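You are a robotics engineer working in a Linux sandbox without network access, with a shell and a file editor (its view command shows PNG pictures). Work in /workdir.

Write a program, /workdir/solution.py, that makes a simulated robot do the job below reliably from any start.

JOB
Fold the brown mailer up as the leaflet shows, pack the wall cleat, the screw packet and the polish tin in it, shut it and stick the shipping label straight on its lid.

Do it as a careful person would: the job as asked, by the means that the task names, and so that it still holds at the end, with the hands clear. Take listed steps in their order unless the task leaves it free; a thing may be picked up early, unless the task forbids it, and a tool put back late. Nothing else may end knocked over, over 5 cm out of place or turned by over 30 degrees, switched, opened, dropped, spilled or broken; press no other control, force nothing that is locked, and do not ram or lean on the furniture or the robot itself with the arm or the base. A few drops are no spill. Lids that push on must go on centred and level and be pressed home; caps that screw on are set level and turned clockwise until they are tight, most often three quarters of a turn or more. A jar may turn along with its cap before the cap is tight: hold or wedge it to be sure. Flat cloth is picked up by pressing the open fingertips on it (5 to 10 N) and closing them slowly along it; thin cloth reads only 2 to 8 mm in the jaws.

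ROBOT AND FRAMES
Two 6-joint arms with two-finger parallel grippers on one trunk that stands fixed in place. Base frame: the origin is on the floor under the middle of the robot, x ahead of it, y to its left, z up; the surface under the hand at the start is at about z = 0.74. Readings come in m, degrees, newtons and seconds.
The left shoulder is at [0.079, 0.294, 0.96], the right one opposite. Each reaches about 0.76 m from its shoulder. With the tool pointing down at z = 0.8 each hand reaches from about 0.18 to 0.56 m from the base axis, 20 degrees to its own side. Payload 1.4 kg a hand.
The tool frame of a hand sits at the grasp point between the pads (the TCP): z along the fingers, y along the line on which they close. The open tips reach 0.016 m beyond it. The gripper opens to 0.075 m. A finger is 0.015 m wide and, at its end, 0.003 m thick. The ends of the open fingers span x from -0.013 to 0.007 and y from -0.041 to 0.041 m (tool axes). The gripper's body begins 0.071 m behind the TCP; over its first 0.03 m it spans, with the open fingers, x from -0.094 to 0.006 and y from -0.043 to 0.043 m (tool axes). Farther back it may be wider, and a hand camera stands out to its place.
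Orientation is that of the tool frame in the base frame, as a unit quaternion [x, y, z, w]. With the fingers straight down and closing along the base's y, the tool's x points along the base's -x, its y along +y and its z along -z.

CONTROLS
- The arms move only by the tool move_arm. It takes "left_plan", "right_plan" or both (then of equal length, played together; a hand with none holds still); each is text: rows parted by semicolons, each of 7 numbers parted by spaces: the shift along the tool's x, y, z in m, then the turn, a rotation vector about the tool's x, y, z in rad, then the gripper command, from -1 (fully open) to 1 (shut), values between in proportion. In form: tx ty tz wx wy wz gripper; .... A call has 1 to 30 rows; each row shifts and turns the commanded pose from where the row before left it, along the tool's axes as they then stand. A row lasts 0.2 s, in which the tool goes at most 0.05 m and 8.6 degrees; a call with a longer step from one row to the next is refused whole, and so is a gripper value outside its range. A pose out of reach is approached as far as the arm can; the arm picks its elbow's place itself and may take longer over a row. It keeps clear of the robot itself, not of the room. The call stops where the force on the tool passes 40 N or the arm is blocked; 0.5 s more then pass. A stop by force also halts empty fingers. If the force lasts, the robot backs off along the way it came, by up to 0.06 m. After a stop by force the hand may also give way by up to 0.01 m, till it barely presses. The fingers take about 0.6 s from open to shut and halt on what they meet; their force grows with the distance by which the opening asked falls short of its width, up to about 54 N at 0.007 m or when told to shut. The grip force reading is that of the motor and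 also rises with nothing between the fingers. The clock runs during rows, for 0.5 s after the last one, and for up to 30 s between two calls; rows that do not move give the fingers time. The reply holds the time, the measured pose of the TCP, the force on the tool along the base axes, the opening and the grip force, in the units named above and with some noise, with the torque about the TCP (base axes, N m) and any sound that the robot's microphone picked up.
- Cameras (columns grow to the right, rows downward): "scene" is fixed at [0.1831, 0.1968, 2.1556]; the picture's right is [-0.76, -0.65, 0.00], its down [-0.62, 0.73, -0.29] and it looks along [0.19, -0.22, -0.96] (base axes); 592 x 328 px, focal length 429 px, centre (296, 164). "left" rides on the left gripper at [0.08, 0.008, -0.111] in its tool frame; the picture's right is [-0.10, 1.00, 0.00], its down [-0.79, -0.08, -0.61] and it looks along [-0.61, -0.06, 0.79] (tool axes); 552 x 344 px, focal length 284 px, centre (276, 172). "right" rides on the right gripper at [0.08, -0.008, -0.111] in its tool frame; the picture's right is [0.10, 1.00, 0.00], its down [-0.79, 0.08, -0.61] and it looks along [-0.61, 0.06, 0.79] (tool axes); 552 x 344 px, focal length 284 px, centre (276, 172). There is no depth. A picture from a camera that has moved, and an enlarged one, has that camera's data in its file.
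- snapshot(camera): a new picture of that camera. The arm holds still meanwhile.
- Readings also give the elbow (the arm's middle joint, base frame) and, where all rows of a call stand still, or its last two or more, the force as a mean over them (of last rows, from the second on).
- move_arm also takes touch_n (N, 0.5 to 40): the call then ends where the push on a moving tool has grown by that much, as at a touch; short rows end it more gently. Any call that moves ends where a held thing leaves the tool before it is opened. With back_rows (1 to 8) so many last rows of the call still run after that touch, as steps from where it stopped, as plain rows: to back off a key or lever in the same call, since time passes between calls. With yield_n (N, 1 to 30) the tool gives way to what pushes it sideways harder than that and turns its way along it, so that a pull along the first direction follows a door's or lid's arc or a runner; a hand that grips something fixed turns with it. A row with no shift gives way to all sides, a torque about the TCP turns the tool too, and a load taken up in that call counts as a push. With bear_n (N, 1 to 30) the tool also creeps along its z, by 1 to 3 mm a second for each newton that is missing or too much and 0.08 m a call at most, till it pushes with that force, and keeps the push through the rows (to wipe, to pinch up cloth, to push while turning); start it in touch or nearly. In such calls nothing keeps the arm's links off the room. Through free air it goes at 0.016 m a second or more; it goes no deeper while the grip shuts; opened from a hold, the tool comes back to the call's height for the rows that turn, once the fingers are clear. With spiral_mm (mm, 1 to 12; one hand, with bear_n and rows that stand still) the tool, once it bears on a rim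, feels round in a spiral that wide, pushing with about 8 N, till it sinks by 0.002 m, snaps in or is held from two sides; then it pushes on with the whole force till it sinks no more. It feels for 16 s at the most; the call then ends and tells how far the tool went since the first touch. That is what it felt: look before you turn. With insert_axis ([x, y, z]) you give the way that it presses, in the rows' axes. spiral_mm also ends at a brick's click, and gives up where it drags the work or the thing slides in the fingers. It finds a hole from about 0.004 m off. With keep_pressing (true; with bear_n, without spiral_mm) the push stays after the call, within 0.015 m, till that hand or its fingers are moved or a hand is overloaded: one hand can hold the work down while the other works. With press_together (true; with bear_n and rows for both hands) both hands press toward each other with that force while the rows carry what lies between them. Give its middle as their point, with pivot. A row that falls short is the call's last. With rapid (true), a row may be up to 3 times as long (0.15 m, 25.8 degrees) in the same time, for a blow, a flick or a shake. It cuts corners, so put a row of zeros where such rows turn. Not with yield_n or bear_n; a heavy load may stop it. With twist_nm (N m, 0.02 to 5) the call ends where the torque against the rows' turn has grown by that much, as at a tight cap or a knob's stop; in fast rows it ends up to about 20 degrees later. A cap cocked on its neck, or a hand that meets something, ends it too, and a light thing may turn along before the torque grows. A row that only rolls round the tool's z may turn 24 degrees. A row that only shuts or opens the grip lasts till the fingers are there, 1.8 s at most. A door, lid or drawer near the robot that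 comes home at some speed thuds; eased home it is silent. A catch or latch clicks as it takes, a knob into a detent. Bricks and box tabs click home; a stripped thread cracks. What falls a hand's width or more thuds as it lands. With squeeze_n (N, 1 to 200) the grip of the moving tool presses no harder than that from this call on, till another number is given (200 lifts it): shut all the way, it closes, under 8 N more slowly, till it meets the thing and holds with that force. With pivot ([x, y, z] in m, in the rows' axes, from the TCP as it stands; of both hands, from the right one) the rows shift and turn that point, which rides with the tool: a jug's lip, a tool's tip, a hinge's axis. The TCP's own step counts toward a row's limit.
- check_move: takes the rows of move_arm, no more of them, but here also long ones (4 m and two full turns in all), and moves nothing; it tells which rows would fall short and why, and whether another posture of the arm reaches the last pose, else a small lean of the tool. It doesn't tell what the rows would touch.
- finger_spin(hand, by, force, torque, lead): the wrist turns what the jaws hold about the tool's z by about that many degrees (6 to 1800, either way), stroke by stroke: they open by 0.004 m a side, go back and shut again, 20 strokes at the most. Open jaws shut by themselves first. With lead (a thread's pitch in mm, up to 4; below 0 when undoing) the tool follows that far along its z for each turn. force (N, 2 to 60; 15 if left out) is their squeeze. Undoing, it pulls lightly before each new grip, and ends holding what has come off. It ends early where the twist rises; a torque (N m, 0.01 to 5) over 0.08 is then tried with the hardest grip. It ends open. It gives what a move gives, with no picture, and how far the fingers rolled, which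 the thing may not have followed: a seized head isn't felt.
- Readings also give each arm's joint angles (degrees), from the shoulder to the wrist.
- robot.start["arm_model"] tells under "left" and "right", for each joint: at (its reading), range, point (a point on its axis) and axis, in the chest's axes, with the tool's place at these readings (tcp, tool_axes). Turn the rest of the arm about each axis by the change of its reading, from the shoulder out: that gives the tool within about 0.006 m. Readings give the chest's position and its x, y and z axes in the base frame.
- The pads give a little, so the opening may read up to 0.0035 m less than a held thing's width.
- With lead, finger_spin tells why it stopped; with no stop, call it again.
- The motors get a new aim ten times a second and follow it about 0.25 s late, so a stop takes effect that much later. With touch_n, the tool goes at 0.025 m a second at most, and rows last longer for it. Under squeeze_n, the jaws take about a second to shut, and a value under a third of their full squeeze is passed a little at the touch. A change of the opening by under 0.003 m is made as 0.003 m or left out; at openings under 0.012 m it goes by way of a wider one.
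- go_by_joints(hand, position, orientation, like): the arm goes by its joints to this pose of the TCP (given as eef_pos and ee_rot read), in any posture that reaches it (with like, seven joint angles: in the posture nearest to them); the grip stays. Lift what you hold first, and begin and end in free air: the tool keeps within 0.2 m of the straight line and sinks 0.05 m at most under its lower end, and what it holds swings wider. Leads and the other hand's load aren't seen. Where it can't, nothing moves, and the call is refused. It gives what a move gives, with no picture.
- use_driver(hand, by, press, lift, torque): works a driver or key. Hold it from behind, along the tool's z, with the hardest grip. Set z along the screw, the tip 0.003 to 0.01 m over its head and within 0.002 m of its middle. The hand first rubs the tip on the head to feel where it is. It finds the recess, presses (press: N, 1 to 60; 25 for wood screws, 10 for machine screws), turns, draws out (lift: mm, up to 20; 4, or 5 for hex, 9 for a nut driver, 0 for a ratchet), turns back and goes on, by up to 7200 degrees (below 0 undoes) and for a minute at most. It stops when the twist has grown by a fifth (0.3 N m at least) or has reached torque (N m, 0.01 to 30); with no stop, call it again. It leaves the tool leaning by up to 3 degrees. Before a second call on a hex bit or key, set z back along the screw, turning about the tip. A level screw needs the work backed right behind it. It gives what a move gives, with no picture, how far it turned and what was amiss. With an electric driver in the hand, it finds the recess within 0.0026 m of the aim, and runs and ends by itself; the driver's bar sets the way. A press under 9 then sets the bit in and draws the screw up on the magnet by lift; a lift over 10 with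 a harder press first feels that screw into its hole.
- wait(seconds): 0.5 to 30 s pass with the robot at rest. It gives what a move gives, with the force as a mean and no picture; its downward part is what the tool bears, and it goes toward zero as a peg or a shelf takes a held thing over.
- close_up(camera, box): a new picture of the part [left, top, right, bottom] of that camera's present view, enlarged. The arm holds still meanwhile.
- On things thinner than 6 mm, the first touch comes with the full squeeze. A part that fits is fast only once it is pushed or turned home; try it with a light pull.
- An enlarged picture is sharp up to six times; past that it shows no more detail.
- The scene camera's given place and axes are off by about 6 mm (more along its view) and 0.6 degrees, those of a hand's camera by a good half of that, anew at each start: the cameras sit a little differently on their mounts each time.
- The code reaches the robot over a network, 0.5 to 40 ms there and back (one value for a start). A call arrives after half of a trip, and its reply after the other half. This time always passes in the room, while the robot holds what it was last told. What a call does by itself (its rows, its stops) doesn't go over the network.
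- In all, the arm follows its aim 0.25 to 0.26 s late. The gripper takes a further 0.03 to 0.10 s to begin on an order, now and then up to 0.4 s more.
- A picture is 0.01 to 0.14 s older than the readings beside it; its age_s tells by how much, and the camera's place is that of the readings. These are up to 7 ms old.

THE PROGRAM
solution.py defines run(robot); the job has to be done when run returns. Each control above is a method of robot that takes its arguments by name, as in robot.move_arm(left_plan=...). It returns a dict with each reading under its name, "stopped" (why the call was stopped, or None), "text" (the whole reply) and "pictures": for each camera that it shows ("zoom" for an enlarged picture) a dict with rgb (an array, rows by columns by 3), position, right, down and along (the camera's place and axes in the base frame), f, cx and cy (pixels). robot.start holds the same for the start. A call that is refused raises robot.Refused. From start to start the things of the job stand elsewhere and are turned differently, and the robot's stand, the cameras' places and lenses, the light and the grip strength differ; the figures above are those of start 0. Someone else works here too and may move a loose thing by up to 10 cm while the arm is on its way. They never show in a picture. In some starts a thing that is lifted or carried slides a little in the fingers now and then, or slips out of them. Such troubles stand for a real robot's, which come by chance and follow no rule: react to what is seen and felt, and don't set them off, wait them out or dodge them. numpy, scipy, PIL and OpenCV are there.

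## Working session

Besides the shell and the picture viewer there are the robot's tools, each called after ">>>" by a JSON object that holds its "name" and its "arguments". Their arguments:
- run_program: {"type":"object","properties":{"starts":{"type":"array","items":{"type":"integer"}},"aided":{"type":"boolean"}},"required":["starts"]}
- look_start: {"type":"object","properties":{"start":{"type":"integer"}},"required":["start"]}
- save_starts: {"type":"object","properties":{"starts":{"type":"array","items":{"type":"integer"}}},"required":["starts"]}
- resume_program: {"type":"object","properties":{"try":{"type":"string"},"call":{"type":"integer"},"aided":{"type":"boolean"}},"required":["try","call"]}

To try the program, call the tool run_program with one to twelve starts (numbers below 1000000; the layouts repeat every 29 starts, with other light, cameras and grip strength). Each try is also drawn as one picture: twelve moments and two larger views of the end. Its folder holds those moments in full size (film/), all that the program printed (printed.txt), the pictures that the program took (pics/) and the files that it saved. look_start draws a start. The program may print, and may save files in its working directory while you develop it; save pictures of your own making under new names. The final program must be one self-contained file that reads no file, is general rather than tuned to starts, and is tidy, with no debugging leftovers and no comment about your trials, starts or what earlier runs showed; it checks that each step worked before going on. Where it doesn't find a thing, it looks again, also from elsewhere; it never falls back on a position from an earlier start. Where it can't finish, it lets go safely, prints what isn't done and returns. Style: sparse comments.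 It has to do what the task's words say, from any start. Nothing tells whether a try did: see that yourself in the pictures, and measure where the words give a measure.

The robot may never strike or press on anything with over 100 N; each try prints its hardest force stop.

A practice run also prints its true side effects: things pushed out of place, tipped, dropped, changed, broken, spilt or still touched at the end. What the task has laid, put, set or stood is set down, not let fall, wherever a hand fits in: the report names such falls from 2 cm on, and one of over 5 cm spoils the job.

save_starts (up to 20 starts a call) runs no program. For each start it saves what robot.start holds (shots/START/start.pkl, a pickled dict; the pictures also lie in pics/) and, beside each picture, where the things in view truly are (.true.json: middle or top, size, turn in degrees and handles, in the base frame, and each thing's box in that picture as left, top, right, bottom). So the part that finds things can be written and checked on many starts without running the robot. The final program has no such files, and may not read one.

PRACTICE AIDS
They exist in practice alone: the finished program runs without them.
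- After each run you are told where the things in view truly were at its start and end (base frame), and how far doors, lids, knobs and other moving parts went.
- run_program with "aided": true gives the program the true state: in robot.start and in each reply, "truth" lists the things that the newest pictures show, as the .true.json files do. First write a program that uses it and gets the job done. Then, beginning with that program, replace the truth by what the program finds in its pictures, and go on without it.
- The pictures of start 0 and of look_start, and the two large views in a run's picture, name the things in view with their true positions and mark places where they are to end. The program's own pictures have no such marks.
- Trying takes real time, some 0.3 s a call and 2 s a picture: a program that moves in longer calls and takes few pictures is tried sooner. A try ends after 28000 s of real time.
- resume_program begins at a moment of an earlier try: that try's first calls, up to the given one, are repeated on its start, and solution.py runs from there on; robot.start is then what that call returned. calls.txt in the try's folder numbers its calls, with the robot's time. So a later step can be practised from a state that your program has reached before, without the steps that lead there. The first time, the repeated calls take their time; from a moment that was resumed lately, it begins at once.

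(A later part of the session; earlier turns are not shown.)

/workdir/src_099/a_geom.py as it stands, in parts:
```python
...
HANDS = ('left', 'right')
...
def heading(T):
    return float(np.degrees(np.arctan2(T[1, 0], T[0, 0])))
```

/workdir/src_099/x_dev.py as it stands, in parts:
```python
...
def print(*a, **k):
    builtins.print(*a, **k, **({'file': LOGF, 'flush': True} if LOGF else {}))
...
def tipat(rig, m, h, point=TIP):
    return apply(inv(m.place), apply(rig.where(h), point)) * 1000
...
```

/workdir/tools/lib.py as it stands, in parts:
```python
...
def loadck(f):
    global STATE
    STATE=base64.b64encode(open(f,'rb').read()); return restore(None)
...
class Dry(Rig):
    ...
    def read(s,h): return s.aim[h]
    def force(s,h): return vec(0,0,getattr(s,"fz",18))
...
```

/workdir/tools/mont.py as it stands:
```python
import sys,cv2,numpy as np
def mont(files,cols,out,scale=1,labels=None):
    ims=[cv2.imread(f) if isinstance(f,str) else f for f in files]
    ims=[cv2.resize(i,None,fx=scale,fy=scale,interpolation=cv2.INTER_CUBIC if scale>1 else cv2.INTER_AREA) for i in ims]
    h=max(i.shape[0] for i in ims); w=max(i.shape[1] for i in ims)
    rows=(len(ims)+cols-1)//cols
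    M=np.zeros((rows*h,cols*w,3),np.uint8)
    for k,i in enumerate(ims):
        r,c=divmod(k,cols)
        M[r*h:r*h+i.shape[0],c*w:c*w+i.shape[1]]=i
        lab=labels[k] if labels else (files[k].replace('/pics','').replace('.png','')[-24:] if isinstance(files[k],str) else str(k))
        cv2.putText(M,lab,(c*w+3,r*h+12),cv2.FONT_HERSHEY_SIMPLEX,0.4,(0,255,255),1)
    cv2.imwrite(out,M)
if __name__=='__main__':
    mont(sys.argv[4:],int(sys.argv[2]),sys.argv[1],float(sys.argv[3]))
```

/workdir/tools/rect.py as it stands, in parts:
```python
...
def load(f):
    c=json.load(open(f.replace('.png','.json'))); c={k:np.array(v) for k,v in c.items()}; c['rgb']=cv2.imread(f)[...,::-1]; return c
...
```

```bash
cd /workdir && sed -n 500,540p runs/099_start379/calls.txt | cut -c1-200; cat tools/lib.py; sed -n 1,200p src/x_dev.py; ls runs/099_start379/pics | tail -12; ls runs/099_start379/film
```

```text
500 953.9 s move_arm
501 955.0 s move_arm
502 959.4 s move_arm
503 962.5 s move_arm
504 962.5 s close_up
505 965.7 s move_arm
506 970.4 s move_arm
507 971.3 s move_arm
508 972.2 s move_arm
509 977.8 s move_arm
510 979.1 s move_arm
511 984.6 s wait
512 989.0 s move_arm
513 991.6 s move_arm
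514 992.7 s move_arm
515 994.3 s move_arm
516 995.4 s move_arm
517 997.0 s move_arm
518 998.5 s move_arm
519 1000.2 s move_arm
520 1004.0 s move_arm
521 1013.5 s wait
522 1017.0 s move_arm
523 1017.8 s go_by_joints
524 1018.5 s go_by_joints
525 1021.6 s move_arm
526 1021.6 s close_up
527 1024.8 s move_arm
528 1028.0 s move_arm
529 1028.0 s snapshot
530 1031.2 s move_arm
531 1034.5 s move_arm
532 1034.5 s close_up
533 1037.7 s move_arm
534 1040.9 s move_arm
535 1040.9 s snapshot
536 1044.0 s move_arm
537 1044.1 s snapshot
538 1044.1 s snapshot
import glob,pickle,json,sys,os
sys.path.insert(0,'/workdir/tools')
for _f in sorted(glob.glob('/workdir/src/[a-w]_*.py'))+['/workdir/src/x_dev.py']:
    exec(compile(open(_f).read(),_f,'exec'))
from mont import mont
def shot(n): return pickle.load(open('/workdir/shots/%d/start.pkl'%n,'rb'))
def truth(n): return {t['name']:t for t in json.load(open(sorted(glob.glob('/workdir/shots/%d/pics/*scene*.true.json'%n))[0]))['things']}
def loadck(f):
    global STATE
    STATE=base64.b64encode(open(f,'rb').read()); return restore(None)
def loadpic(f):
    j=json.load(open(f.replace('.png','.json'))); j['rgb']=cv2.imread(f)[...,::-1].copy(); return j

# ---- offline collision model
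def _seg(a,b,n): return np.linspace(np.array(a,float),np.array(b,float),n)
def _finger():
    P=[]
    for z in list(np.arange(16,-20,-4.0))+list(np.arange(-20,-65,-7.0)):
        xm=np.interp(-z,[-16,-8,0,12,24,35,42,49,54,64],[-6,-12,-22,-34,-46,-58,-68,-82,-94,-94]); t=np.interp(-z,[-16,55],[2.5,20])
        for x in np.linspace(xm,6,max(2,int((6-xm)/10)+1)):
            P+= [(x,0,z),(x,t,z)]
    return np.array(P)
FING=_finger()
BODY=np.array([(x,y,z) for x in np.linspace(-94,6,8) for y in np.linspace(-45,45,7) for z in (-64,-80,-95)]
  +[(-44+30*cosd(a),30*sind(a),z) for a in range(0,360,30) for z in (-105,-125,-145)]
  +[(80+a,b,-111+c) for a in (-15,15) for b in (-21,0,21) for c in (-15,15)]+[(x,y,-111) for x in range(-10,80,12) for y in (-6,6)],float)
def hand_pts(T,w,fingers=True):
    F=[FING*(1,s,1)+(0,s*w*500,0) for s in (-1,1)]
    if fingers=='only': return apply(T,np.vstack(F)*MM)
    if not fingers: F=[f[f[:,2]<-20] for f in F]
    return apply(T,np.vstack(F+[BODY])*MM)
def arm_balls(arm,T):
    q,_=arm.inverse(arm.to_read(T)); _,(s,e,p,w),R4=arm.chain(q)
    C=np.vstack([_seg(e,p,7),_seg(p,w,3),w+R4[:,2]*0.04,w+R4[:,2]*0.075,w-R4[:,2]*0.02]); return C,np.r_[[0.035]*7,[0.038]*3,0.033,0.033,0.03]
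def poly_dist(o,p):
    a,b=o,np.roll(o,-1,0); d=b-a
    t=np.clip(((p[:,None]-a)*d).sum(-1)/(d*d).sum(-1),0,1)
    return np.linalg.norm(p[:,None]-a-t[...,None]*d,axis=-1).min(1)*~inside(o,p)
def panel_gaps(m,P,r=0,names=None):
    fr=m.frames(); out={}
    for n in names or NAMES:
        q=apply(inv(fr[n]),P); out[n]=float((np.hypot(poly_dist(PANELS[n][3],q[:,:2]),q[:,2]-CARD/2)-CARD/2-r).min())*1000
    return out
def body_gap(P,r=0): return float((np.maximum(P[:,0]-0.162,P[:,2]-0.862)-r).min())*1000
def report(arm,T,w,m=None,skip=(),fingers=True):
    H=hand_pts(T,w,fingers); C,r=arm_balls(arm,T)
    o=dict(room=arm.room(arm.to_read(T)),table=min((hand_pts(T,w,False)[:,2]-TABLE).min(),(C[:,2]-r-TABLE).min())*1000,body=min(body_gap(H),body_gap(C[5:],r[5:])))
    if m is not None:
        names=[n for n in NAMES if n not in skip]
        g=panel_gaps(m,H,names=names or ["floor"]); g2=panel_gaps(m,C,r,names=names or ["floor"]); g={k:min(g[k],g2[k]) for k in g}
        k=min(g,key=g.get); o[k]=g[k]
    return o
def fmt(o): return ' '.join('%s=%.0f'%kv for kv in o.items())
def arms_gap(arms,Ts,ws):
    S=[]
    for h in HANDS:
        H=hand_pts(Ts[h],ws[h]); C,r=arm_balls(arms[h],Ts[h]); S.append((np.vstack([H,C]),np.r_[np.zeros(len(H)),r]))
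    from scipy.spatial.distance import cdist
    return float((cdist(S[0][0],S[1][0])-S[0][1][:,None]-S[1][1]).min())*1000
def draw(m,hands,eye,at,arms=None,f=700,size=(460,360),label=''):
    """hands: list of (hand,T,w); eye, at in mailer mm"""
    eye,at=m.at(*eye),m.at(*at); z=unit(at-eye); x=unit(np.cross(z,EZ if abs(z[2])<0.99 else m.way(0,1))); C=inv(pose(np.c_[x,np.cross(z,x),z],eye))
    im=np.full((size[1],size[0],3),(90,120,80),np.uint8); zb=np.full(im.shape[:2],0.0)
    U,V=np.meshgrid((np.arange(size[0])-size[0]/2)/f,(np.arange(size[1])-size[1]/2)/f)
    def face(P,col):
        q=apply(C,P); n=np.cross(q[1]-q[0],q[2]-q[0])
        for k in range(3,len(q)):
            if norm(n)<1e-9: n=np.cross(q[1]-q[0],q[k]-q[0])
        if norm(n)<1e-12 or q[:,2].min()<0.02: return
        n=unit(n); px=np.round((q[:,:2]/q[:,2:]*f+np.array(size)/2)*16).astype(np.int32)
        mk=np.zeros(im.shape[:2],np.uint8); cv2.fillPoly(mk,[px],1,shift=4); cv2.polylines(mk,[px],True,2,shift=4)
        iz=(n[0]*U+n[1]*V+n[2])/(n@q[0]+1e-12); iz=np.clip(iz,1/q[:,2].max(),1/q[:,2].min()); ok=(mk>0)&(iz>zb-1e-4); zb[ok]=iz[ok]
        im[ok]=np.array(col)*(0.6+0.4*abs(n@unit((0.3,-0.5,-0.8)))); im[ok&(mk==2)]=np.array(col)*0.45
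    def prism(T,A,B,col):
        A,B=apply(T,np.array(A,float)),apply(T,np.array(B,float)); face(A,col); face(B,col)
        for i in range(len(A)): face(np.array([A[i-1],A[i],B[i]]),col); face(np.array([A[i-1],B[i],B[i-1]]),col)
    def box(T,lo,hi,col): prism(T,*[[vec(x,y,z)*MM for x,y in ((lo[0],lo[1]),(hi[0],lo[1]),(hi[0],hi[1]),(lo[0],hi[1]))] for z in (lo[2],hi[2])],col)
    for n,T in m.frames().items():
        o=PANELS[n][3]
        for zz,col in ((0,(110,150,200)),(CARD,(130,190,235))): face(apply(T,np.c_[o,np.full(len(o),zz)]),col)
    for h,T,w in hands:
        col=(200,120,120) if h=='left' else (120,120,210)
        ol=[(6,16),(-6,16),(-22,0),(-58,-35),(-94,-54),(-94,-64),(6,-64)]
        for s in (-1,1): prism(T,[vec(x,s*w*500,z)*MM for x,z in ol],[vec(x,s*(w*500+2.5+(16-z)*17.5/71),z)*MM for x,z in ol],col)
        box(T,(-94,-45,-95),(6,45,-64),col); box(T,(-70,-26,-190),(-18,26,-95),col); box(T,(66,-14,-125),(94,14,-97),(60,60,60)); box(T,(-18,-4,-115),(66,4,-107),(60,60,60))
    cv2.putText(im,label,(3,size[1]-5),cv2.FONT_HERSHEY_SIMPLEX,0.4,(255,255,255),1)
    return im
ARMS={h:Arm(h,shot(16)) for h in HANDS}

class Dry(Rig):
    """offline rig: prints least room and gaps per call"""
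    def __init__(s,m=None,skip=(),quiet=False):
        s.arm={h:Arm(h,shot(16)) for h in HANDS}; s.aim={h:parked(h) for h in HANDS}; s.grip=dict.fromkeys(HANDS,-1.0); s.m=m; s.skip=skip; s.n=0; s.worst={}; s.quiet=quiet; s.shots=[]; s.bench=None
    def read(s,h): return s.aim[h]
    def force(s,h): return vec(0,0,getattr(s,"fz",18))
    def width(s,h): return (1-s.grip[h])/2*JAW
    def play(s,tracks,**o):
        W={}
        for k in range(max(map(len,tracks.values()))):
            ws={h:s.width(h) for h in HANDS}
            for h,t in tracks.items():
                s.aim[h]=t[k][0]; ws[h]=(1-t[k][1])/2*JAW
            r={}
            for h in tracks:
                r.update({h[0]+':'+a:b for a,b in report(s.arm[h],s.aim[h],ws[h],s.m,s.skip,fingers=False).items()})
            r['arms']=arms_gap(s.arm,s.aim,ws)
            for a,b in r.items(): W[a]=min(W.get(a,1e9),b); s.worst[a]=min(s.worst.get(a,1e9),b)
        s.n+=1; s.shots.append([(h,s.aim[h].copy(),s.width(h)) for h in HANDS])
        bad={a:b for a,b in W.items() if b<(8 if 'room' in a else 20)}
        if bad and not s.quiet: print(' ',s.n,fmt(bad))
def dbg(*a,**k): pass
def dbl(*a,**k): pass
Dry.pause=lambda s,t:None
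Dry.where=lambda s,h:s.goal(h)
def layout(n):
    s=shot(n); t=truth(n); p=s['pictures']['scene']; b=Bench([View(p,balance(p['rgb']))])
    for k in [n]+[k for k in map(int,os.listdir('/workdir/shots')) if k%29==n%29]:
        l=truth(k).get('shipping label')
        if l: break
    b.label=pose(turn(EZ,l['yaw']),l['centre']); m=t['brown mailer']
    b.items={k:on_table(*t[k]['centre'][:2],t[k]['yaw']+90*(t[k]['size'][0]>t[k]['size'][1])) for k in ITEMS if k in t}
    return b,Mailer(on_table(*m['centre'][:2],m['yaw'])),b.items
def dbg_note(*a,**k): pass
dbg_travel=dbg_seen=dbg_item=dbg_label=dbg_note
def overlay(v,m,col=(0,255,255)):
    im=np.ascontiguousarray(v.rgb.clip(0,255).astype(np.uint8)[...,::-1])
    for c in m.corners().values(): cv2.polylines(im,[np.round(v.project(c)*16).astype(np.int32)],True,col,1,cv2.LINE_AA,4)
    return im
def pics(run,kind='zoom'): return sorted(glob.glob(f'/workdir/runs/{run}/pics/*_{kind}.png'))
def sview(rig,f):
    v=View(loadpic(f),rig.gain['scene']); v.T=rig.scene.T; return v

# ---- dev harness
import pickle, base64, traceback, builtins
np.set_printoptions(precision=1, suppress=True, linewidth=200)
LOGF = None; ROBOT = None
def print(*a, **k):
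    builtins.print(*a, **k, **({'file': LOGF, 'flush': True} if LOGF else {}))
class Counter:
    def __init__(s, robot, n=0):
        global ROBOT, LOGF
        s._r = robot; s.n = n; s.start = robot.start; s.Refused = robot.Refused; s.truth = {}; s.views = []; ROBOT = s; LOGF = open('log.txt', 'w')
    def __getattr__(s, name):
        f = getattr(s._r, name)
        def g(**kw):
            s.n += 1
            r = f(**kw)
            for t in r.get('truth', []) or []:
                s.truth[t['name']] = t; t['call'] = s.n
            for l in r.get('text', '').split('\n'):
                if any(w in l for w in ('click', 'thud', 'heard', 'crack')): print('  [%d] HEARD %s' % (s.n, l))
            if r.get('stopped'): print('  [%d] STOPPED %s' % (s.n, r['stopped']))
            return r
        return g
def plain(v):
    if isinstance(v, (Mailer, Stations, Bench)): return ('OBJ', type(v).__name__, vars(v))
    return v
def unplain(v):
    return mk(globals()[v[1]], v[2]) if isinstance(v, tuple) and len(v) == 3 and isinstance(v[0], str) and v[0] == 'OBJ' else v
def save(name, rig, **more):
    r = rig.robot
    st = dict(aim=rig.aim, grip=rig.grip, reply={k: v for k, v in rig.reply.items() if k not in ('pictures', 'arm_model')}, arm={h: vars(a) for h, a in rig.arm.items()},
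              scene={k: v for k, v in vars(rig.scene).items() if k in ('camera', 'f', 'centre', 'given', 'T', 'size')})
    st['extra'] = {k: plain(v) for k, v in vars(rig).items() if k not in ('robot', 'aim', 'grip', 'reply', 'arm', 'scene')}
    pickle.dump((r.n, st, {k: plain(v) for k, v in more.items()}), open('ck_%s.pkl' % name, 'wb'))
    print('CK', name, r.n, 't', rig.reply['time_s'])
def restore(robot):
    n, st, more = pickle.loads(base64.b64decode(STATE))
    rig = mk(Rig, dict(aim=st['aim'], grip=st['grip'], reply=st['reply'], arm={h: mk(Arm, a) for h, a in st['arm'].items()}, scene=mk(View, st['scene']), **{k: unplain(v) for k, v in st['extra'].items()}))
    rig.robot = Counter(robot, n) if robot else None
    for a in rig.arm.values(): vars(a).setdefault('shift', EZ * vars(a).get('lift', 0))
    for k, v in dict(laden=False, clicks=0, halted=set()).items(): vars(rig).setdefault(k, v)
    if rig.bench: vars(rig.bench).setdefault('sightings', {})
    return rig, {k: unplain(v) for k, v in more.items()}
def mk(c, d):
    o = c.__new__(c); vars(o).update(d); return o
SHORT = lambda n: n.replace('brown mailer ', '').replace('left ', 'L').replace('right ', 'R').replace(' wall', '').replace('wall ', '').replace('lid wing', 'wing').replace(' flap', '').replace('back ear', 'be').replace('front ear', 'fe')
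def fresh(k=1): return {n: t for n, t in ROBOT.truth.items() if t['call'] > ROBOT.n - k}
def truth_line(T):
    m = T.get('brown mailer')
    return '%s %s' % (m and '(%.0f %.0f %.0f %s)' % (m['centre'][0] * 1000, m['centre'][1] * 1000, m['yaw'], m['tilt']), ' '.join('%s=%.0f' % (SHORT(k), t['now']) for k, t in sorted(T.items()) if 'now' in t and abs(t['now']) > 2))
def tipat(rig, m, h, point=TIP):
    return apply(inv(m.place), apply(rig.where(h), point)) * 1000
def short(v):
    if isinstance(v, (float, np.floating)): return '%.2f' % v if abs(v) < 2 else '%.1f' % v
    if isinstance(v, tuple): return ' '.join(map(short, v))
    return str(v)
def dbg_note(*a): print('[%d]' % ROBOT.n, *map(short, a))
def dbg_travel(hand, room):
    if room < 20: dbg_note('tight travel', hand, room)
def dbg_seen(rig, m, share, free):
    dbg_note('seen', m.place[:2, 3] * 1000, heading(m.place), share, *['%s=%.0f' % (SHORT(k), m.angles[k]) for k in free], '|', truth_line(fresh()))
def dbg_item(rig, name, place, fit):
    t = fresh(2).get(name)
    dbg_note(' ', name[-6:], fit, place is not None and (place[:2, 3] * 1000, round(heading(place))), '|', t and (vec(*t['centre']) * 1000, t['yaw']))
CAMS = ()
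def dbg_label(rig, tag, frame):
    for c in CAMS: rig.look(c)
    t = fresh(len(CAMS)).get('shipping label')
    dbg_note(tag, apply(inv(frame), apply(rig.where('right'), TIP)) * 1000, rig.force('right'), rig.width('right') * 1000, t and (vec(*t['centre']) * 1000, t['yaw'], t['tilt']))
SHOW = None
def dbg(tag, side, cam=None):
    rig, h = side.rig, side.hand
    look = CAMS and (SHOW is None or tag.split()[0] in SHOW)
    if look:
        for c in CAMS: rig.look(h if c == 'hand' else c)
    dbg_note(' ', tag, h[0], tipat(rig, side.mailer, h) * (side.s, 1, 1), rig.force(h), 'w%.1f' % (rig.width(h) * 1000), truth_line(fresh(len(CAMS))) if look else '')
def dbl(tag, side, other, extra=None):
    rig = side.rig
    for c in CAMS: rig.look('right' if c == 'hand' else c)
    dbg_note(' ', tag, tipat(rig, side.mailer, 'right'), tipat(rig, side.mailer, 'left'), *[side.mailer.place[:3, :3].T @ extra[h] * 1000 for h in HANDS[::-1] if extra], truth_line(fresh(len(CAMS))) if CAMS else '')
def dev_run(robot, last=99):
    if 'STATE' in globals():
        rig, st = restore(robot); first = st.pop('k'); job = mk(Job, dict(dict(clicks=0, raised=set()), **st, rig=rig))
    else:
        job, first = Job(Counter(robot)), 0
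    for k, (step, _, _) in list(enumerate(STEPS))[first:last]:
        try: step(job)
        except Exception as e:
            print(traceback.format_exc()[-900:])
            builtins.print('FAILED', step.__name__, ROBOT.n, repr(e)[:200])
            for c in ('scene', 'left', 'right'): job.rig.look(c)
            print(truth_line(fresh(3)))
            return
        save(str(k + 1), job.rig, k=k + 1, **{n: v for n, v in vars(job).items() if n != 'rig'})
    builtins.print('DONE', ROBOT.n)
LOG=[]
_play=Rig.play
def _logged(self,tracks,**o):
    try: _play(self,tracks,**o)
    finally:
        LOG.append((self.robot.n,{h:self.aim[h].copy() for h in HANDS},{k:v for k,v in self.reply.items() if k not in('pictures','arm_model','truth')},o))
        pickle.dump(LOG,open('log.pkl','wb'))
Rig.play=_logged
def dbg_also(name): return name == 'polish tin'
579_zoom.json
579_zoom.png
582_scene.json
582_scene.png
585_zoom.json
585_zoom.png
588_scene.json
588_scene.png
590_left.json
590_left.png
591_right.json
591_right.png
00_0s.png
01_42s.png
02_89s.png
03_133s.png
04_205s.png
05_288s.png
06_398s.png
07_521s.png
08_635s.png
09_761s.png
10_941s.png
11_1044s.png
```

```bash
cd /workdir && cat src/e_rig.py; cat src/k_job.py src/y_run.py
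```

```text
# ---------------------------------------------------------------- moving

DOWN = axes(-EZ, -EX)


def leaning(yaw, lean):
    """Hand axes with the fingers leaning toward a heading, closing level and across it."""
    return turn(EZ, yaw) @ turn(EY, -lean) @ DOWN


def grip_for(width):
    return float(np.clip(1 - 2 * width / JAW, -1, 1))


class Rig:
    """The robot in calibrated coordinates."""

    def __init__(self, robot):
        self.robot, self.reply = robot, robot.start
        self.arm = {hand: Arm(hand, robot.start) for hand in HANDS}
        self.aim = {hand: self.read(hand) for hand in HANDS}
        self.grip = dict.fromkeys(HANDS, -1.0)
        self.bench, self.laden, self.clicks, self.halted = None, False, 0, set()
        pictures = robot.start['pictures']
        self.gain = {camera: balance(picture['rgb']) for camera, picture in pictures.items()}
        self.scene = View(pictures['scene'])
        for hand in HANDS:
            self.arm[hand].camera = inv(self.read(hand)) @ View(pictures[hand]).given

    def call(self, control, **arguments):
        reply = getattr(self.robot, control)(**arguments)
        self.clicks += reply['text'].count('click')
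        return reply

    def read(self, hand):
        return pose(Rotation.from_quat(self.reply[hand + '_ee_rot']).as_matrix(), self.reply[hand + '_eef_pos'])

    def where(self, hand):
        return self.arm[hand].to_true(self.read(hand))

    def goal(self, hand):
        return self.arm[hand].to_true(self.aim[hand])

    def force(self, hand):
        return np.array(self.reply.get(hand + '_mean force', self.reply[hand + '_contact_force']))

    def width(self, hand):
        return self.reply[hand + '_grip_width']

    def ease(self, hand, T, mailer=None, jaw=JAW, spare=0):
        """The least of a hand's room to the things about it (mm; they may come nearer by spare) and to its joints' ends."""
        arm = self.arm[hand]
        centres, radii = arm.spheres(T, jaw)
        radii = radii - (np.linalg.norm(centres - T[:3, 3], axis=1) < 0.025 + jaw / 2) * 8 * MM
        trunk = np.maximum(centres[:, 0] - 0.162, centres[:, 2] - 0.862)
        rooms = [(trunk - radii).min(), (centres[:, 2] - radii - TABLE)[2 * len(FINGER):].min()]
        rooms += [thing.clearance(centres, radii) + spare * MM for thing in (mailer, self.bench) if thing]
        return min(min(rooms) / MM, 3 * arm.room(T))

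    def move(self, paths, step=0.04, swing=7.5, rest=0, **options):
        """Plays lists of poses, or of (pose, jaw width), one list for each hand."""
        tracks = {hand: [] for hand in paths}
        last = {hand: self.goal(hand) for hand in paths}
        for k in range(max(map(len, paths.values()))):
            legs, count = {}, 1
            for hand, path in paths.items():
                target = path[min(k, len(path) - 1)]
                if isinstance(target, tuple):
                    target, self.grip[hand] = target[0], grip_for(target[1])
                d = gap(last[hand], target)
                count = max(count, int(np.ceil(max(norm(d[:3]) / step, np.degrees(norm(d[3:])) / swing) - 1e-3)))
                legs[hand] = target
            for hand, target in legs.items():
                arm = self.arm[hand]
                tracks[hand] += [(arm.to_read(arm.eased(blend(last[hand], target, (i + 1) / count))), self.grip[hand])
                                 for i in range(count)]
                last[hand] = target
        for track in tracks.values():
            track += track[-1:] * rest
        self.play(tracks, **options)

    def play(self, tracks, **options):
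        jolts = 0
        while any(tracks.values()):
            plans, aim = {}, dict(self.aim)
            for hand, track in tracks.items():
                rows = []
                for target, grip in track[:30]:
                    d = gap(aim[hand], target)
                    d *= min(1, 0.0495 / (norm(d[:3]) + 1e-9), 0.149 / (norm(d[3:]) + 1e-9))
                    rows.append(' '.join(f'{v:.6f}' for v in (*d, grip)))
                    aim[hand] = aim[hand] @ nudge(d)
                plans[hand + '_plan'] = ';'.join(rows)
            try:
                self.reply = self.call('move_arm', **plans, **options)
            except self.robot.Refused as refusal:
                raise Trouble(f'a move was refused: {refusal}') from None
            self.aim, done, stopped, text = dict(aim), 30, self.reply['stopped'], self.reply['text']
            if stopped or 'out of reach' in text:
                forced = re.search(r'row (\d+) \((\w+) hand\): the force', stopped or '')
                slipped = re.search(r'row (\d+).*left the tool', stopped or '')
                short = re.search(r'out of reach.*?row (\d+).*short by ([\d.]+) m and ([\d.]+)', text)
                for hand in HANDS if forced else tracks:
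                    self.aim[hand] = self.read(hand)
                    self.halted.add(hand)
                if forced and forced[2] not in tracks and not jolts and norm(self.force(forced[2])) < 25:
                    self.play({forced[2]: [(aim[forced[2]], self.grip[forced[2]])] * 3})  # the resting hand takes its hold again
                    jolts, done = 1, int(forced[1]) - 1
                elif slipped and not self.laden:
                    done = int(slipped[1])
                elif short and not stopped and float(short[2]) < 0.013 and float(short[3]) < 8:
                    done = int(short[1])
                else:
                    raise Trouble(stopped or 'a pose was out of reach')
            for track in tracks.values():
                del track[:done]

    def anchor(self):
        """After a stop the commanded pose is known only roughly; a move by the joints sets it anew."""
        for hand in sorted(self.halted):
            T = self.aim[hand]
            try:
                self.reply = self.call('go_by_joints', hand=hand, like=list(self.reply[hand + '_joint angles']),
                                       position=T[:3, 3].tolist(), orientation=Rotation.from_matrix(T[:3, :3]).as_quat().tolist())
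            except self.robot.Refused:
                continue
            self.halted.remove(hand)

    def go(self, hand, *path, **options):
        self.move({hand: list(path)}, **options)

    def pause(self, seconds):
        self.reply = self.call('wait', seconds=seconds)

    def in_the_way(self):
        """Whether the left arm is parked between the scene camera and the work."""
        T, eye = self.goal('left'), self.scene.T[:3, 3]
        centres, radii = self.arm['left'].spheres(T, JAW)
        off = np.linalg.norm(np.cross(centres - eye, unit(vec(0.38, 0.06, TABLE + 0.03) - eye)), axis=1)
        return norm((T - parked('left'))[:3, 3]) < 0.02 and (off < radii + 0.03).any()

    def look(self, camera, box=None):
        swing = []
        if camera == 'scene' and self.in_the_way():
            swing = [about(self.arm['left'].base, EZ, angle) @ self.goal('left') for angle in (0, 24, 48, 72, 96)]
            self.go('left', *swing[1:], swing=8, rest=1)
        if box is None:
            picture = self.call('snapshot', camera=camera)['pictures'][camera]
        else:
            picture = self.call('close_up', camera=camera, box=[int(v) for v in box])['pictures']['zoom']
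        if swing:
            self.go('left', *swing[-2::-1], swing=8, rest=1)
        if self.gain[camera] is None:
            self.gain[camera] = balance(picture['rgb'])
        view = View(picture, self.gain[camera])
        if camera == 'scene':
            view.T = self.scene.T
        else:
            arm = self.arm[camera]
            view.read = view.given @ inv(arm.camera)
            view.hand = arm.to_true(view.read)
            view.T = view.hand @ arm.camera @ arm.mount
        return view

    def zoom(self, points, margin=0.02):
        """An enlarged picture of the scene camera that holds these points."""
        pixels = self.scene.project(points)
        pad = margin * self.scene.f / norm(np.mean(points, 0) - self.scene.T[:3, 3])
        size = self.scene.size
        half = size / 2 * np.clip(((np.ptp(pixels, axis=0) + 2 * pad) / size).max(), 1 / 6, 1)
        middle = np.clip((pixels.min(0) + pixels.max(0)) / 2, half, size - half)
        return self.look('scene', np.r_[middle - half, middle + half])


def parked(hand):
    return tool(turn(EZ, SIDE[hand] * 5) @ DOWN, (0.27, SIDE[hand] * 0.32, 0.96))


def apart(rig, left, right):
    """The room between the two arms at these poses (mm)."""
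    (a, r), (b, s) = rig.arm['left'].spheres(left, 0), rig.arm['right'].spheres(right, 0.01)
    return (np.linalg.norm(a[:, None] - b, axis=2) - r[:, None] - s).min() / MM


def settle(rig, hand, T, jaw, tolerance=2 * MM, extra=(0, 0, 0)):
    """Brings the fingertips to T; returns the shift that makes up for the joints' sag."""
    extra = vec(*extra)
    for _ in range(3):
        rig.go(hand, (shifted(T, extra), jaw), step=0.015, rest=1)
        short = apply(T, TIP) - apply(rig.where(hand), TIP)
        if norm(short) < tolerance:
            break
        extra += 0.8 * short
    return extra


def bear_down(rig, poses, extra, force):
    """Sets hands down at poses on a surface and lowers their shifts until each one bears on it."""
    rig.move({hand: [shifted(T, extra[hand])] for hand, T in poses.items()}, step=0.006)
    for _ in range(5):
        rig.move({hand: [shifted(rig.arm[hand].pushing(T, -EZ * force, CORNER), extra[hand])] for hand, T in poses.items()},
                 step=0.005, rest=2)
        light = [hand for hand in poses if rig.force(hand)[2] < force + 1.5]
        if not light:
            break
        for hand in light:
            extra[hand] = extra[hand] - EZ * 1.5 * MM


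def travel(rig, hand, target, mailer=None, jaw=None):
    """Goes to a pose by the roomiest of a few ways, turning as the joints would."""
    arm, start = rig.arm[hand], rig.goal(hand)
    a, b, shift = arm.inverse(start)[0], arm.inverse(target)[0], target[:3, 3] - start[:3, 3]
    shares = np.linspace(0, 1, 3 + int(max(norm(shift) / 0.03, np.degrees(np.abs(b - a)).max() / 6.5)))[1:]
    line = [pose(arm.forward(a + t * (b - a))[:3, :3], start[:3, 3] + t * shift) for t in shares[:-1]]
    other, best = {OTHER[hand]: rig.goal(OTHER[hand])}, (-np.inf, None)
    for z, (x, y) in itertools.product((0, 0.05), ((0, 0), (0, 0.05), (-0.05, 0.1), (-0.08, 0), (0.05, 0))):
        way = [shifted(T, np.sin(np.pi * t) * vec(x, arm.side * y, z)) for T, t in zip(line, shares)]
        least = min(min(rig.ease(hand, T, mailer), apart(rig, **other, **{hand: T})) for T in way)
        if least > best[0] + 3:
            best = (least, way)
        if least > 30:
            break
    dbg_travel(hand, best[0])
    rig.go(hand, *[T if jaw is None else (T, jaw) for T in best[1] + [target]], rest=1)


def free_hands(rig, mailer):
    """Opens the fingers a little, backs them out of whatever they were at and brings the hands home."""
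    rig.laden = False
    for hand in HANDS:
        for way in (-rig.where(hand)[:3, 2] * 0.06, EZ * 0.06, EY * -SIDE[hand] * 0.06, EZ * 0.1):
            T = rig.where(hand)
            if norm(T[:3, 3] - parked(hand)[:3, 3]) < 0.02:
                break
            try:
                rig.go(hand, (T, min(rig.width(hand) + 0.014, JAW)), rest=2, squeeze_n=200)
                T = shifted(T, way)
                rig.go(hand, T, shifted(T, EZ * max(TABLE + 0.13 - T[2, 3], 0)), step=0.012)
                travel(rig, hand, parked(hand), mailer, JAW)
            except Trouble:
                continue


def observe(rig, mailer, *free):
    """Looks where the mailer lies now and how the named panels stand."""
    def fit(guess):
        view = rig.zoom(np.vstack([rim_points(guess), rim_points(guess.folded(dict.fromkeys(free[:1], 0)))]))
        seen, share = refit([view], guess, free)
        for name in free:
            angle = fold_angle(view, seen, name, range(-100, 51, 5) if name == 'lid' else range(-30, 131, 5))
            if abs(angle - seen.angles[name]) > 20:
                other = refit([view], seen.folded({name: angle}), free)
                seen, share = other if other[1] > share - 0.04 else (seen, share)
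        return seen, share

    seen, share = fit(mailer)
    if share < 0.45:
        guess, _ = find_mailer(rig.look('scene'), mailer, range(-87, 88, 3))
        seen, share = max((seen, share), fit(guess), key=lambda found: found[1])
    dbg_seen(rig, seen, share, free)
    if share < 0.17:
        raise Trouble('the mailer does not look as it should')
    return seen


# ---------------------------------------------------------------- the job

def is_at(mailer, place, slack=1):
    d = gap(mailer.place, place)
    return norm(d[:2]) < 0.012 * slack and abs(np.degrees(d[5])) < 3.5 * slack


class Job:
    def __init__(self, robot):
        self.rig = Rig(robot)
        self.mailer = self.stations = None
        self.clicks, self.raised = 0, set()

    def see(self, angles=None, *free):
        self.mailer = observe(self.rig, self.mailer.folded(angles or {}), *free)

    def attempt(self, move, *args):
        """Makes a move; if it goes wrong the hands come home, so that what has come of it can be seen."""
        try:
            move(self.rig, *args)
        except Trouble as trouble:
            print(f'Looking again, as {trouble}')
            free_hands(self.rig, self.mailer)
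            self.rig.anchor()
            if move is not set_level and self.mailer.angles['back'] > 25 and not self.latched():
                self.attempt(set_level, self.mailer)
            return False
        self.rig.anchor()
        return True

    def stays(self, name, angle, move, *args):
        """Folds a panel and looks whether it stays near an angle."""
        felt = self.attempt(move, self.mailer, *args)
        self.see({name: angle} if felt else {}, name)
        return 0.72 < self.mailer.angles[name] / angle < 1.45

    def crease(self, name, *args):
        if not any(self.stays(name, *args) for _ in range(3)):
            raise Trouble(f'the {name} does not stay folded')

    def pinch_flat(self, name, move, hand):
        """Folds a panel that is hard to see edge on; the jaws' width tells whether it lay flat on its carrier."""
        for count in range(4):
            if self.attempt(move, self.mailer, hand):
                return self.see({name: 92, 'lid': 0})
            self.see({'lid': 0}, *['lid'] * (move is crease_wing and count % 2))
        raise Trouble(f'the {name} does not get folded')

    def bring(self, place, slack):
        for _ in range(3):
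            if not is_at(self.mailer, place, slack):
                self.attempt(draw_blank, self.mailer, place)
                self.see({}, 'back')

    def place_box(self, place):
        for _ in range(3):
            if not is_at(self.mailer, place, 2):
                self.attempt(move_box, self.mailer, place)
                self.see()

    def look_round(self):
        rig = self.rig
        views = [View(rig.robot.start['pictures']['scene'], rig.gain['scene'])]
        rig.move({hand: [(parked(hand), JAW)] for hand in HANDS}, rest=1)
        views.append(rig.look('scene'))
        rig.bench = Bench(views)
        for _ in range(3):
            self.mailer, agrees = calibrate(rig)
            if agrees:
                break
        else:
            raise Trouble('the cameras and the arms do not agree')
        for view in views:
            view.T = rig.scene.T
        rig.bench = Bench(views)
        locate_label(rig, self.mailer)
        travel(rig, 'right', parked('right'))
        self.stations = Stations(rig.bench)

    def lay_out(self):
        rig, stations, smooth = self.rig, self.stations, True
        for count in range(24):
            locate_items(rig, ITEMS, self.mailer)
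            self.see()
            route = blank_route(rig.bench, self.mailer.place, stations.flat)
            box = Mailer(stations.packing, FORMED)
            move = Staging(rig, self.mailer, box, route, (stations.flat, stations.folding)).next_move()
            if move:
                self.attempt(rearrange, self.mailer, *move)
            elif is_at(self.mailer, stations.flat, 1.2 + count / 20):
                return
            else:
                smooth = self.attempt(steer_blank, route[:10], (19 if smooth else 8) * MM)
        raise Trouble('the flat mailer does not get to where it can be folded')

    def fold_back(self):
        for hand in HANDS:
            self.crease(f'{hand} back ear', 92, crease_back_ear, hand)
        self.crease('back', 45, crease_back_wall, self.stations.folding)

    def fold_front(self):
        for count, (slack, push) in enumerate(((1, 9), (1, 13), (0.6, 11), (0.6, 13), (0.6, 15))):
            self.bring(self.stations.folding, slack)
            overhang = self.rig.bench.front - self.mailer.at(0, -134.3)[0]
            if overhang < (0.035 if count % 2 else 0.002) and self.attempt(ease_front_wall, self.mailer):
                self.see({'front': 25}, 'front', 'back')
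                push = 0
            if self.stays('front', 85, crease_front_wall, push * (self.mailer.angles['front'] < 20)):
                break
        else:
            raise Trouble('the front wall does not stay folded')
        self.mailer.angles['front'] = 85
        for hand in HANDS:
            self.pinch_flat(f'{hand} front ear', crease_front_ear, hand)

    def side(self, hand):
        return Side(self.rig, self.mailer, hand)

    def hold_back_upright(self):
        """The side wall latches only over an ear that stands square."""
        side, taken = self.side('right'), self.mailer.angles['back']
        pitch, asked, missing = max(taken - 50, -4), taken, 90.5 - taken
        pinch_ear(side, taken, (36, 38), pitch)
        for _ in range(3):
            swing_back_wall(side, taken, asked, asked + missing, (36, 38), pitch)
            self.see({'back': 88}, 'back')
            asked, missing = asked + missing, np.clip(88.5 - self.mailer.angles['back'], -4, 4)
            if abs(missing) < 1.5:
                return
        if abs(missing) > 3.5:
            raise Trouble('the back wall does not stand square')

    def latched(self):
        """The hands whose walls are home; each wall has two tabs that click."""
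        return HANDS[:(self.rig.clicks - self.clicks + 1) // 2]

    def roll_wall(self, hand):
        self.raised.add(hand)
        if self.mailer.angles[f'{hand} outer']:
            straddle_wall(self.side(hand))
        else:
            roll_side_wall(self.rig, self.mailer, hand)
        latch_wall(self.side(hand), lambda: hand in self.latched())
        self.mailer.angles |= side_wall(hand)
        let_go(self.side(OTHER[hand]))
        withdraw(self.rig, OTHER[hand])

    def roll_walls(self, rig):
        """Rolls the side walls that are not latched yet; one hand steadies the box while the other works."""
        if self.latched():
            grip_wall(self.side('left'))
        else:
            self.hold_back_upright()
            self.roll_wall('left')
        slide(rig, self.mailer, self.stations.last_wall, 'left')
        self.see({'back': 89, 'front': 88})
        self.roll_wall('right')
        slide(rig, self.mailer, self.stations.packing, 'right')
        let_go(self.side('right'), 0.04, 0.085)
        rig.go('right', parked('right'))

    def fold_sides(self):
        self.clicks = self.rig.clicks
        for _ in range(6):
            if not self.raised:
                self.bring(self.stations.first_wall, 1.1)
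            self.attempt(self.roll_walls)
            if self.latched() == HANDS:
                self.see(FORMED)
                return self.place_box(self.stations.packing)
            self.see(side_wall('left') | {'back': 86} if self.latched() else {}, 'back')
            hand = HANDS[len(self.latched())]
            rolled = is_rolled(self.side(hand))
            self.see(side_wall(hand, rolled) | {'back': 86 if rolled or self.latched() else 45}, 'back')
        raise Trouble('the side walls do not get rolled in')

    def pack(self):
        rig, loose = self.rig, [name for name in ITEMS if name in self.rig.bench.items]
        for _ in range(12):
            locate_items(rig, loose, self.mailer)
            name = loose[0]
            grasp = best_grasp(rig, name, rig.bench.items[name], self.mailer, LEANS[name])
            move = None if grasp else Staging(rig, self.mailer, self.mailer).next_move()
            if grasp:
                self.attempt(carry, name, grasp, self.mailer)
            elif move:
                self.attempt(rearrange, self.mailer, *move)
            else:
                raise Trouble(f'the {name} is out of reach')
            self.see()
            if is_packed(rig, self.mailer, name):
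                del loose[0], rig.bench.items[name]
            if not loose:
                return
        raise Trouble(f'the {loose[0]} does not get into the box')

    def fold_lid(self):
        for hand, place in zip(HANDS, (self.stations.left_wing, self.stations.shutting)):
            self.place_box(place)
            self.pinch_flat(f'{hand} wing', crease_wing, hand)
        for _ in range(3):
            if self.attempt(crease_tuck, self.mailer):
                return self.see({'lid': -12, 'tuck': 84}, 'lid')
            self.see({}, 'lid')
        raise Trouble('the tuck does not get folded')

    def shut(self):
        for _ in range(4):
            place, felt = self.mailer.place, self.attempt(shut_lid, self.mailer)
            self.see({'lid': 91 if felt else 35, 'back': 91, 'tuck': 90})
            if felt and is_at(self.mailer, place, 1.5) and is_shut(self.rig, self.mailer):
                return
        raise Trouble('the lid does not stay shut')

    def label(self):
        rig, tried = self.rig, []
        for _ in range(9):
            label = locate_label(rig, self.mailer)
            pinch, take, lay, spot, place = plan_label(rig, label, self.mailer.place, tried)
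            dbg_note('plan', pinch.roll, pinch.lean, take, lay, heading(spot), place[:2, 3] * 1000, heading(place))
            if not is_at(self.mailer, place, 1.5):
                self.attempt(push_box, self.mailer, place)
                self.see()
                continue
            tried.append((pinch.roll, pinch.lean, take))
            if self.attempt(take_label, label, pinch, take):
                self.see()
                frame = self.mailer.place @ spot
                aim = aim_label(rig, pinch, lay, frame)
                if aim is not None or on_feeder(rig, label[:3, 3], self.mailer)[1] < 0.7:
                    break
                rig.go('right', (rig.goal('right'), JAW), rest=2)
        else:
            raise Trouble('the label does not come off its feeder')
        self.attempt(lay_label, pinch, lay, frame, frame if aim is None else aim)
        spots = [(x * way, y) for y, way in ((33, 1), (0, -1), (-36, 1)) for x in (-30, 0, 30)]
        if not any(self.attempt(press_lid, self.mailer, spots) for _ in range(2)):
            raise Trouble('the label does not get pressed down')
        self.see()
        frame = self.mailer.place @ spot
        stuck, share = fit_label([rig.zoom(apply(frame, flat(rectangle(LABEL))), 0.03)], frame,
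                                 vec(0.012, 0.012, 0.0005, 0.002, 0.002, 0.08), (14, 8, 4, 2, 1.5))
        dbg_note('stuck', round(share, 2), gap(frame, stuck)[:3] * 1000, np.degrees(gap(frame, stuck)[3:]))
        if share < 0.5 or abs(np.degrees(gap(frame, stuck)[5])) > 5:
            raise Trouble('the label does not lie straight on the lid')


# each step, what it does and how often it may be begun
STEPS = ((Job.look_round, 'finding the things', 2), (Job.lay_out, 'laying out the work', 2),
         (Job.fold_back, 'folding the back wall', 1), (Job.fold_front, 'folding the front wall', 1),
         (Job.fold_sides, 'rolling in the side walls', 1), (Job.pack, 'packing the three items', 2),
         (Job.fold_lid, 'folding the wings and the tuck', 1), (Job.shut, 'shutting the lid', 1),
         (Job.label, 'sticking on the label', 1))


def run(robot):
    job = Job(robot)
    for count, (step, _, tries) in enumerate(STEPS):
        for _ in range(tries):
            try:
                step(job)
                break
            except Exception as trouble:  # whatever went wrong, the hands have to let go
                print(f'Letting go, as {trouble}')
                free_hands(job.rig, job.mailer)
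                job.rig.anchor()
        else:
            print('Not done: ' + ', '.join(what for _, what, _ in STEPS[count:]))
            return
    print('The mailer is folded, packed, shut and labelled.')
```

```bash
cd /workdir && cat > /tmp/a.py <<'E'
exec(open('/workdir/tools/lib.py').read())
L=pickle.load(open('/workdir/runs/099_start379/log.pkl','rb'))
rig,st=loadck('/workdir/runs/099_start379/ck_7.pkl'); m=st['mailer']
for n,aim,r,o in L:
    if 503<=n<=527:
        rig.reply=r
        print(n,[ (tipat(rig,m,h), rig.force(h)) for h in HANDS], [l for l in r['text'].split('\n') if 'reach' in l or 'hear' in l][:2])
for h in HANDS: print(rig.arm[h].shift)
print(m.place[:3,3],heading(m.place), m.angles)
E
python3 /tmp/a.py | sed 's/array//g' | cut -c1-330; ls runs/099_start379/pics/*.png | tail -9; grep -n "def withdraw" -A14 src/*.py
```

```text
503 [(([-526.7, -318.8,  225.9]), ([ 0.7, -3.1, -1.8])), (([ 308.2, -111.6,  217.5]), ([-3.1, -0.1, -1.4]))] []
505 [(([-324. ,  -79.4,  225.2]), ([0.1, 1.1, 0.2])), (([ 308.2, -111.6,  217.6]), ([-2.3,  1.1,  0.1]))] []
507 [(([-13.1, 133.2, 139.3]), ([-2.8,  1.2, -0.4])), (([ -8.3, -86.8,  51.1]), ([-0.6, -3. ,  1.9]))] []
508 [(([-12.9, 133.5, 138.8]), ([-4.9,  2.9,  0. ])), (([ -9.1, -80.4,  48.7]), ([-0.1, -2.6,  1.1]))] []
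509 [(([-14.6,  -7.6, 123.8]), ([-0.3,  1.3,  2.5])), (([ -8.5, -71.9,  49.7]), ([-0.9, -1.3,  1.4]))] []
510 [(([ -9.6,   1.3, 126.9]), ([-4.3,  2.7, -0.2])), (([ -9. , -72.2,  48.5]), ([-0.8, -0.2,  2.1]))] []
512 [(([ -9.3,   1.4, 127. ]), ([-3.1,  1.3,  0.7])), (([ -0.2, -72.4, 157.6]), ([-0.3,  0.3, -2.7]))] []
513 [(([ -9.2,   1.4, 127. ]), ([-2.4,  1.3,  0.3])), (([  0.9, -42.6, 112.9]), ([-0.8,  0.1,  2. ]))] []
514 [(([ -9.8,   1.6, 127.3]), ([-1.1,  0.1, -0. ])), (([ -0.1, -46.3, 107.4]), ([-0.1, -0.1,  2.2]))] []
515 [(([-13.5, -10.5, 112.5]), ([ 3.8, -0.6, -0.2])), (([ -1.3, -51.3,  88.5]), ([ 0.6, -0.2,  1.9]))] []
516 [(([ -9.2,  -8. , 116.5]), ([-1.8,  2.2, -1.2])), (([ -0.2, -51.7,  86.3]), ([0.5, 0.2, 1.8]))] []
517 [(([ -8.7, -14.8, 100.3]), ([0.4, 2.1, 2.6])), (([ -2.7, -62.4,  82.3]), ([0.4, 0.4, 1.2]))] []
518 [(([ -8.4, -14.9, 100.2]), ([1.5, 1.6, 3. ])), (([ 43. , -81.9, 106.7]), ([ 1. ,  2.6, -0.5]))] []
519 [(([ -7.3, -16.6,  76.8]), ([-1.3,  3. ,  8.9])), (([ 43.3, -82.8, 106.8]), ([ 0.9,  2.5, -2.3]))] []
520 [(([ -7. , -16.5,  76.5]), ([-1.5,  4.1,  8.3])), (([ 309.3, -109.5,  216.3]), ([-2. ,  0.1, -2.5]))] []
522 [(([-326.3,  -71.1,  216.9]), ([ 0.1,  0.3, -1.9])), (([ 308.3, -111.8,  217.4]), ([-1. , -0.3, -0.6]))] []
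525 [(([-533.8, -308. ,  219.8]), ([ 0.7, -2.4, -1. ])), (([ 306.8, -109.6,  219.4]), ([-3.4,  1. , -1.4]))] []
527 [(([-329.8,  -67.7,  219.8]), ([-2.6,  0. , -1.5])), (([ 307. , -109.6,  219.5]), ([-1.9,  1.1, -1.3]))] []
[ 0. -0. -0.]
[-0. -0.  0.]
[ 0.4 -0.   0.7] -86.23736787688112 {'floor': 0.0, 'front': 88, 'back': 89, 'lid': np.float64(-15.978934195760132), 'tuck': 84, 'left outer': 90, 'right outer': 90, 'left top': 80, 'right top': 80, 'left inner': 100, 'right inner': 100, 'left back ear': 90, 'right back ear': 90, 'left front ear': 90, 'right front ear': 90, 'left
runs/099_start379/pics/517_zoom.png
runs/099_start379/pics/535_zoom.png
runs/099_start379/pics/556_zoom.png
runs/099_start379/pics/579_zoom.png
runs/099_start379/pics/582_scene.png
runs/099_start379/pics/585_zoom.png
runs/099_start379/pics/588_scene.png
runs/099_start379/pics/590_left.png
runs/099_start379/pics/591_right.png
src/g_fold.py:134:def withdraw(rig, *hands):
src/g_fold.py-135-    rig.move({hand: [shifted(rig.goal(hand), EZ * 0.07), parked(hand)] for hand in hands})
src/g_fold.py-136-
src/g_fold.py-137-
src/g_fold.py-138-def crease_back_ear(rig, mailer, hand):
src/g_fold.py-139-    side, other = Side(rig, mailer, hand), Side(rig, mailer, OTHER[hand])
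src/g_fold.py-140-    hold_down(other, other.facing(20, 10), 42, 96)
src/g_fold.py-141-    ear = Flap(side, (100.4, 96), (1, 0), 61)
src/g_fold.py-142-    ear.catch(-8)
src/g_fold.py-143-    ear.sweep(140)
src/g_fold.py-144-    ear.flatten()
src/g_fold.py-145-    ear.leave()
src/g_fold.py-146-    withdraw(rig, *HANDS)
src/g_fold.py-147-
src/g_fold.py-148-
```

```bash
cd /workdir && python3 - <<'E'
exec(open('/workdir/tools/lib.py').read())
ims=[cv2.resize(cv2.imread('runs/099_start379/pics/%s.png'%n),(592,328)) for n in ('535_zoom','556_zoom','579_zoom','582_scene')]
cv2.imwrite('/tmp/m.png',np.vstack([np.hstack(ims[:2]),np.hstack(ims[2:])]))
for n in ('556_zoom','579_zoom'):
    import json
    try:
        t=json.load(open('runs/099_start379/pics/%s.true.json'%n)); print([(a['name'][-12:],a['centre'],a.get('now')) for a in t['things']])
    except Exception as e: print(e)
L=pickle.load(open('/workdir/runs/099_start379/log.pkl','rb'))
for n,aim,r,o in L:
    if n in(519,520,522,525): print(r['text'][:900]); print()
E
```

```text
[Errno 2] No such file or directory: 'runs/099_start379/pics/556_zoom.true.json'
[Errno 2] No such file or directory: 'runs/099_start379/pics/579_zoom.true.json'
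time_s: 1000.2
left_eef_pos: [0.343, 0.008, 0.832]
left_ee_rot: [0.638, 0.706, -0.259, 0.166]
left_contact_force: [-1.3, 3.0, 8.9]
left_ft_torque: [-0.5, -0.36, 0.08]
left_grip_width: 0.0
left_finger_force: 39.8
left_joint angles: [37.3, 28.0, 0.0, 107.2, 26.2, 58.9, -41.7]
left_elbow: [0.1739, 0.213, 1.1931]
right_eef_pos: [0.2697, -0.0531, 0.8576]
right_ee_rot: [0.673, -0.637, 0.231, -0.298]
right_contact_force: [0.9, 2.5, -2.3]
right_ft_torque: [0.06, -0.06, 0.01]
right_grip_width: 0.0
right_finger_force: 40.2
right_joint angles: [71.5, 11.6, 0.0, 135.0, 9.4, 128.5, -30.1]
right_elbow: [0.0831, -0.2309, 1.219]
left joints allow a turn about the tool's z of: [70.0, -170.0]
chest position: [-0.0002, 0.0002, 0.9602]
chest axes: [[1.0, 0.0, 0.0001], [0.0, 1.0, -0.0001], [-0.0001, 0.0001, 1.0]]

time_s: 1004.0
left_eef_pos: [0.3431, 0.0077, 0.8317]
left_ee_rot: [0.638, 0.705, -0.259, 0.167]
left_contact_force: [-1.5, 4.1, 8.3]
left_ft_torque: [-0.51, -0.4, 0.06]
left_grip_width: 0.0
left_finger_force: 40.1
left_joint angles: [37.3, 28.0, 0.0, 107.3, 26.0, 58.8, -41.7]
left_elbow: [0.1749, 0.2131, 1.193]
right_eef_pos: [0.2725, -0.3198, 0.9729]
right_ee_rot: [0.026, 0.999, 0.01, 0.015]
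right_contact_force: [-2.0, 0.1, -2.5]
right_ft_torque: [0.01, -0.02, -0.04]
right_grip_width: 0.0
right_finger_force: 39.3
right_joint angles: [-5.8, -4.7, 0.0, 110.4, 72.6, 88.8, -2.8]
right_elbow: [0.0579, -0.3, 1.223]
right joints allow a turn about the tool's z of: [130.0, -120.0]
chest position: [-0.0002, 0.0002, 0.9602]
chest axes: [[1.0, 0.0, 0.0001], [0.0, 1.0, -0.0001], [-0.0001, 0.0001, 1.0]]

time_s: 1017.0
left_eef_pos: [0.2682, 0.3146, 0.9741]
left_ee_rot: [-0.06, 0.998, 0.0, 0.004]
left_contact_force: [0.1, 0.3, -1.9]
left_ft_torque: [-0.01, -0.03, -0.01]
left_grip_width: 0.0
left_finger_force: 39.7
left_joint angles: [-4.5, -4.8, 0.0, 110.4, 73.8, 90.1, 2.4]
left_elbow: [0.058, 0.3, 1.223]
right_eef_pos: [0.2703, -0.3191, 0.974]
right_ee_rot: [0.026, 1.0, 0.014, 0.008]
right_contact_force: [-1.0, -0.3, -0.6]
right_ft_torque: [-0.03, -0.04, 0.01]
right_grip_width: 0.0
right_finger_force: 39.0
right_joint angles: [-5.9, -4.5, 0.0, 110.1, 73.5, 88.3, -2.9]
right_elbow: [0.06, -0.3, 1.2227]
left joints allow a turn about the tool's z of: [130.0, -120.0]
chest position: [-0.0001, 0.0001, 0.9602]
chest axes: [[1.0, 0.0, 0.0], [0.0, 1.0, 0.0], [0.0, 0.0, 1.0]]

time_s: 1021.6
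left_eef_pos: [0.0162, 0.5095, 0.977]
left_ee_rot: [0.785, -0.619, -0.009, 0.002]
left_contact_force: [0.7, -2.4, -1.0]
left_ft_torque: [-0.04, 0.04, 0.05]
left_grip_width: 0.0
left_finger_force: 40.4
left_joint angles: [-101.6, -3.7, 0.0, 108.8, 74.3, 90.9, 2.0]
left_elbow: [0.0589, 0.3032, 1.2229]
right_eef_pos: [0.2726, -0.3174, 0.976]
right_ee_rot: [0.02, 1.0, 0.013, 0.004]
right_contact_force: [-3.4, 1.0, -1.4]
right_ft_torque: [0.06, -0.02, 0.0]
right_grip_width: 0.0
right_finger_force: 39.1
right_joint angles: [-5.2, -3.6, 0.0, 108.9, 74.4, 88.5, -2.9]
right_elbow: [0.0631, -0.3, 1.223]
left joints allow a turn about the tool's z of: [130.0, -120.0]
chest position: [-0.0001, 0.0001, 0.9602]
chest axes: [[1.0, 0.0, 0.0], [0.0, 1.0, 0.0], [0.0, 0.0, 1.0]]
```

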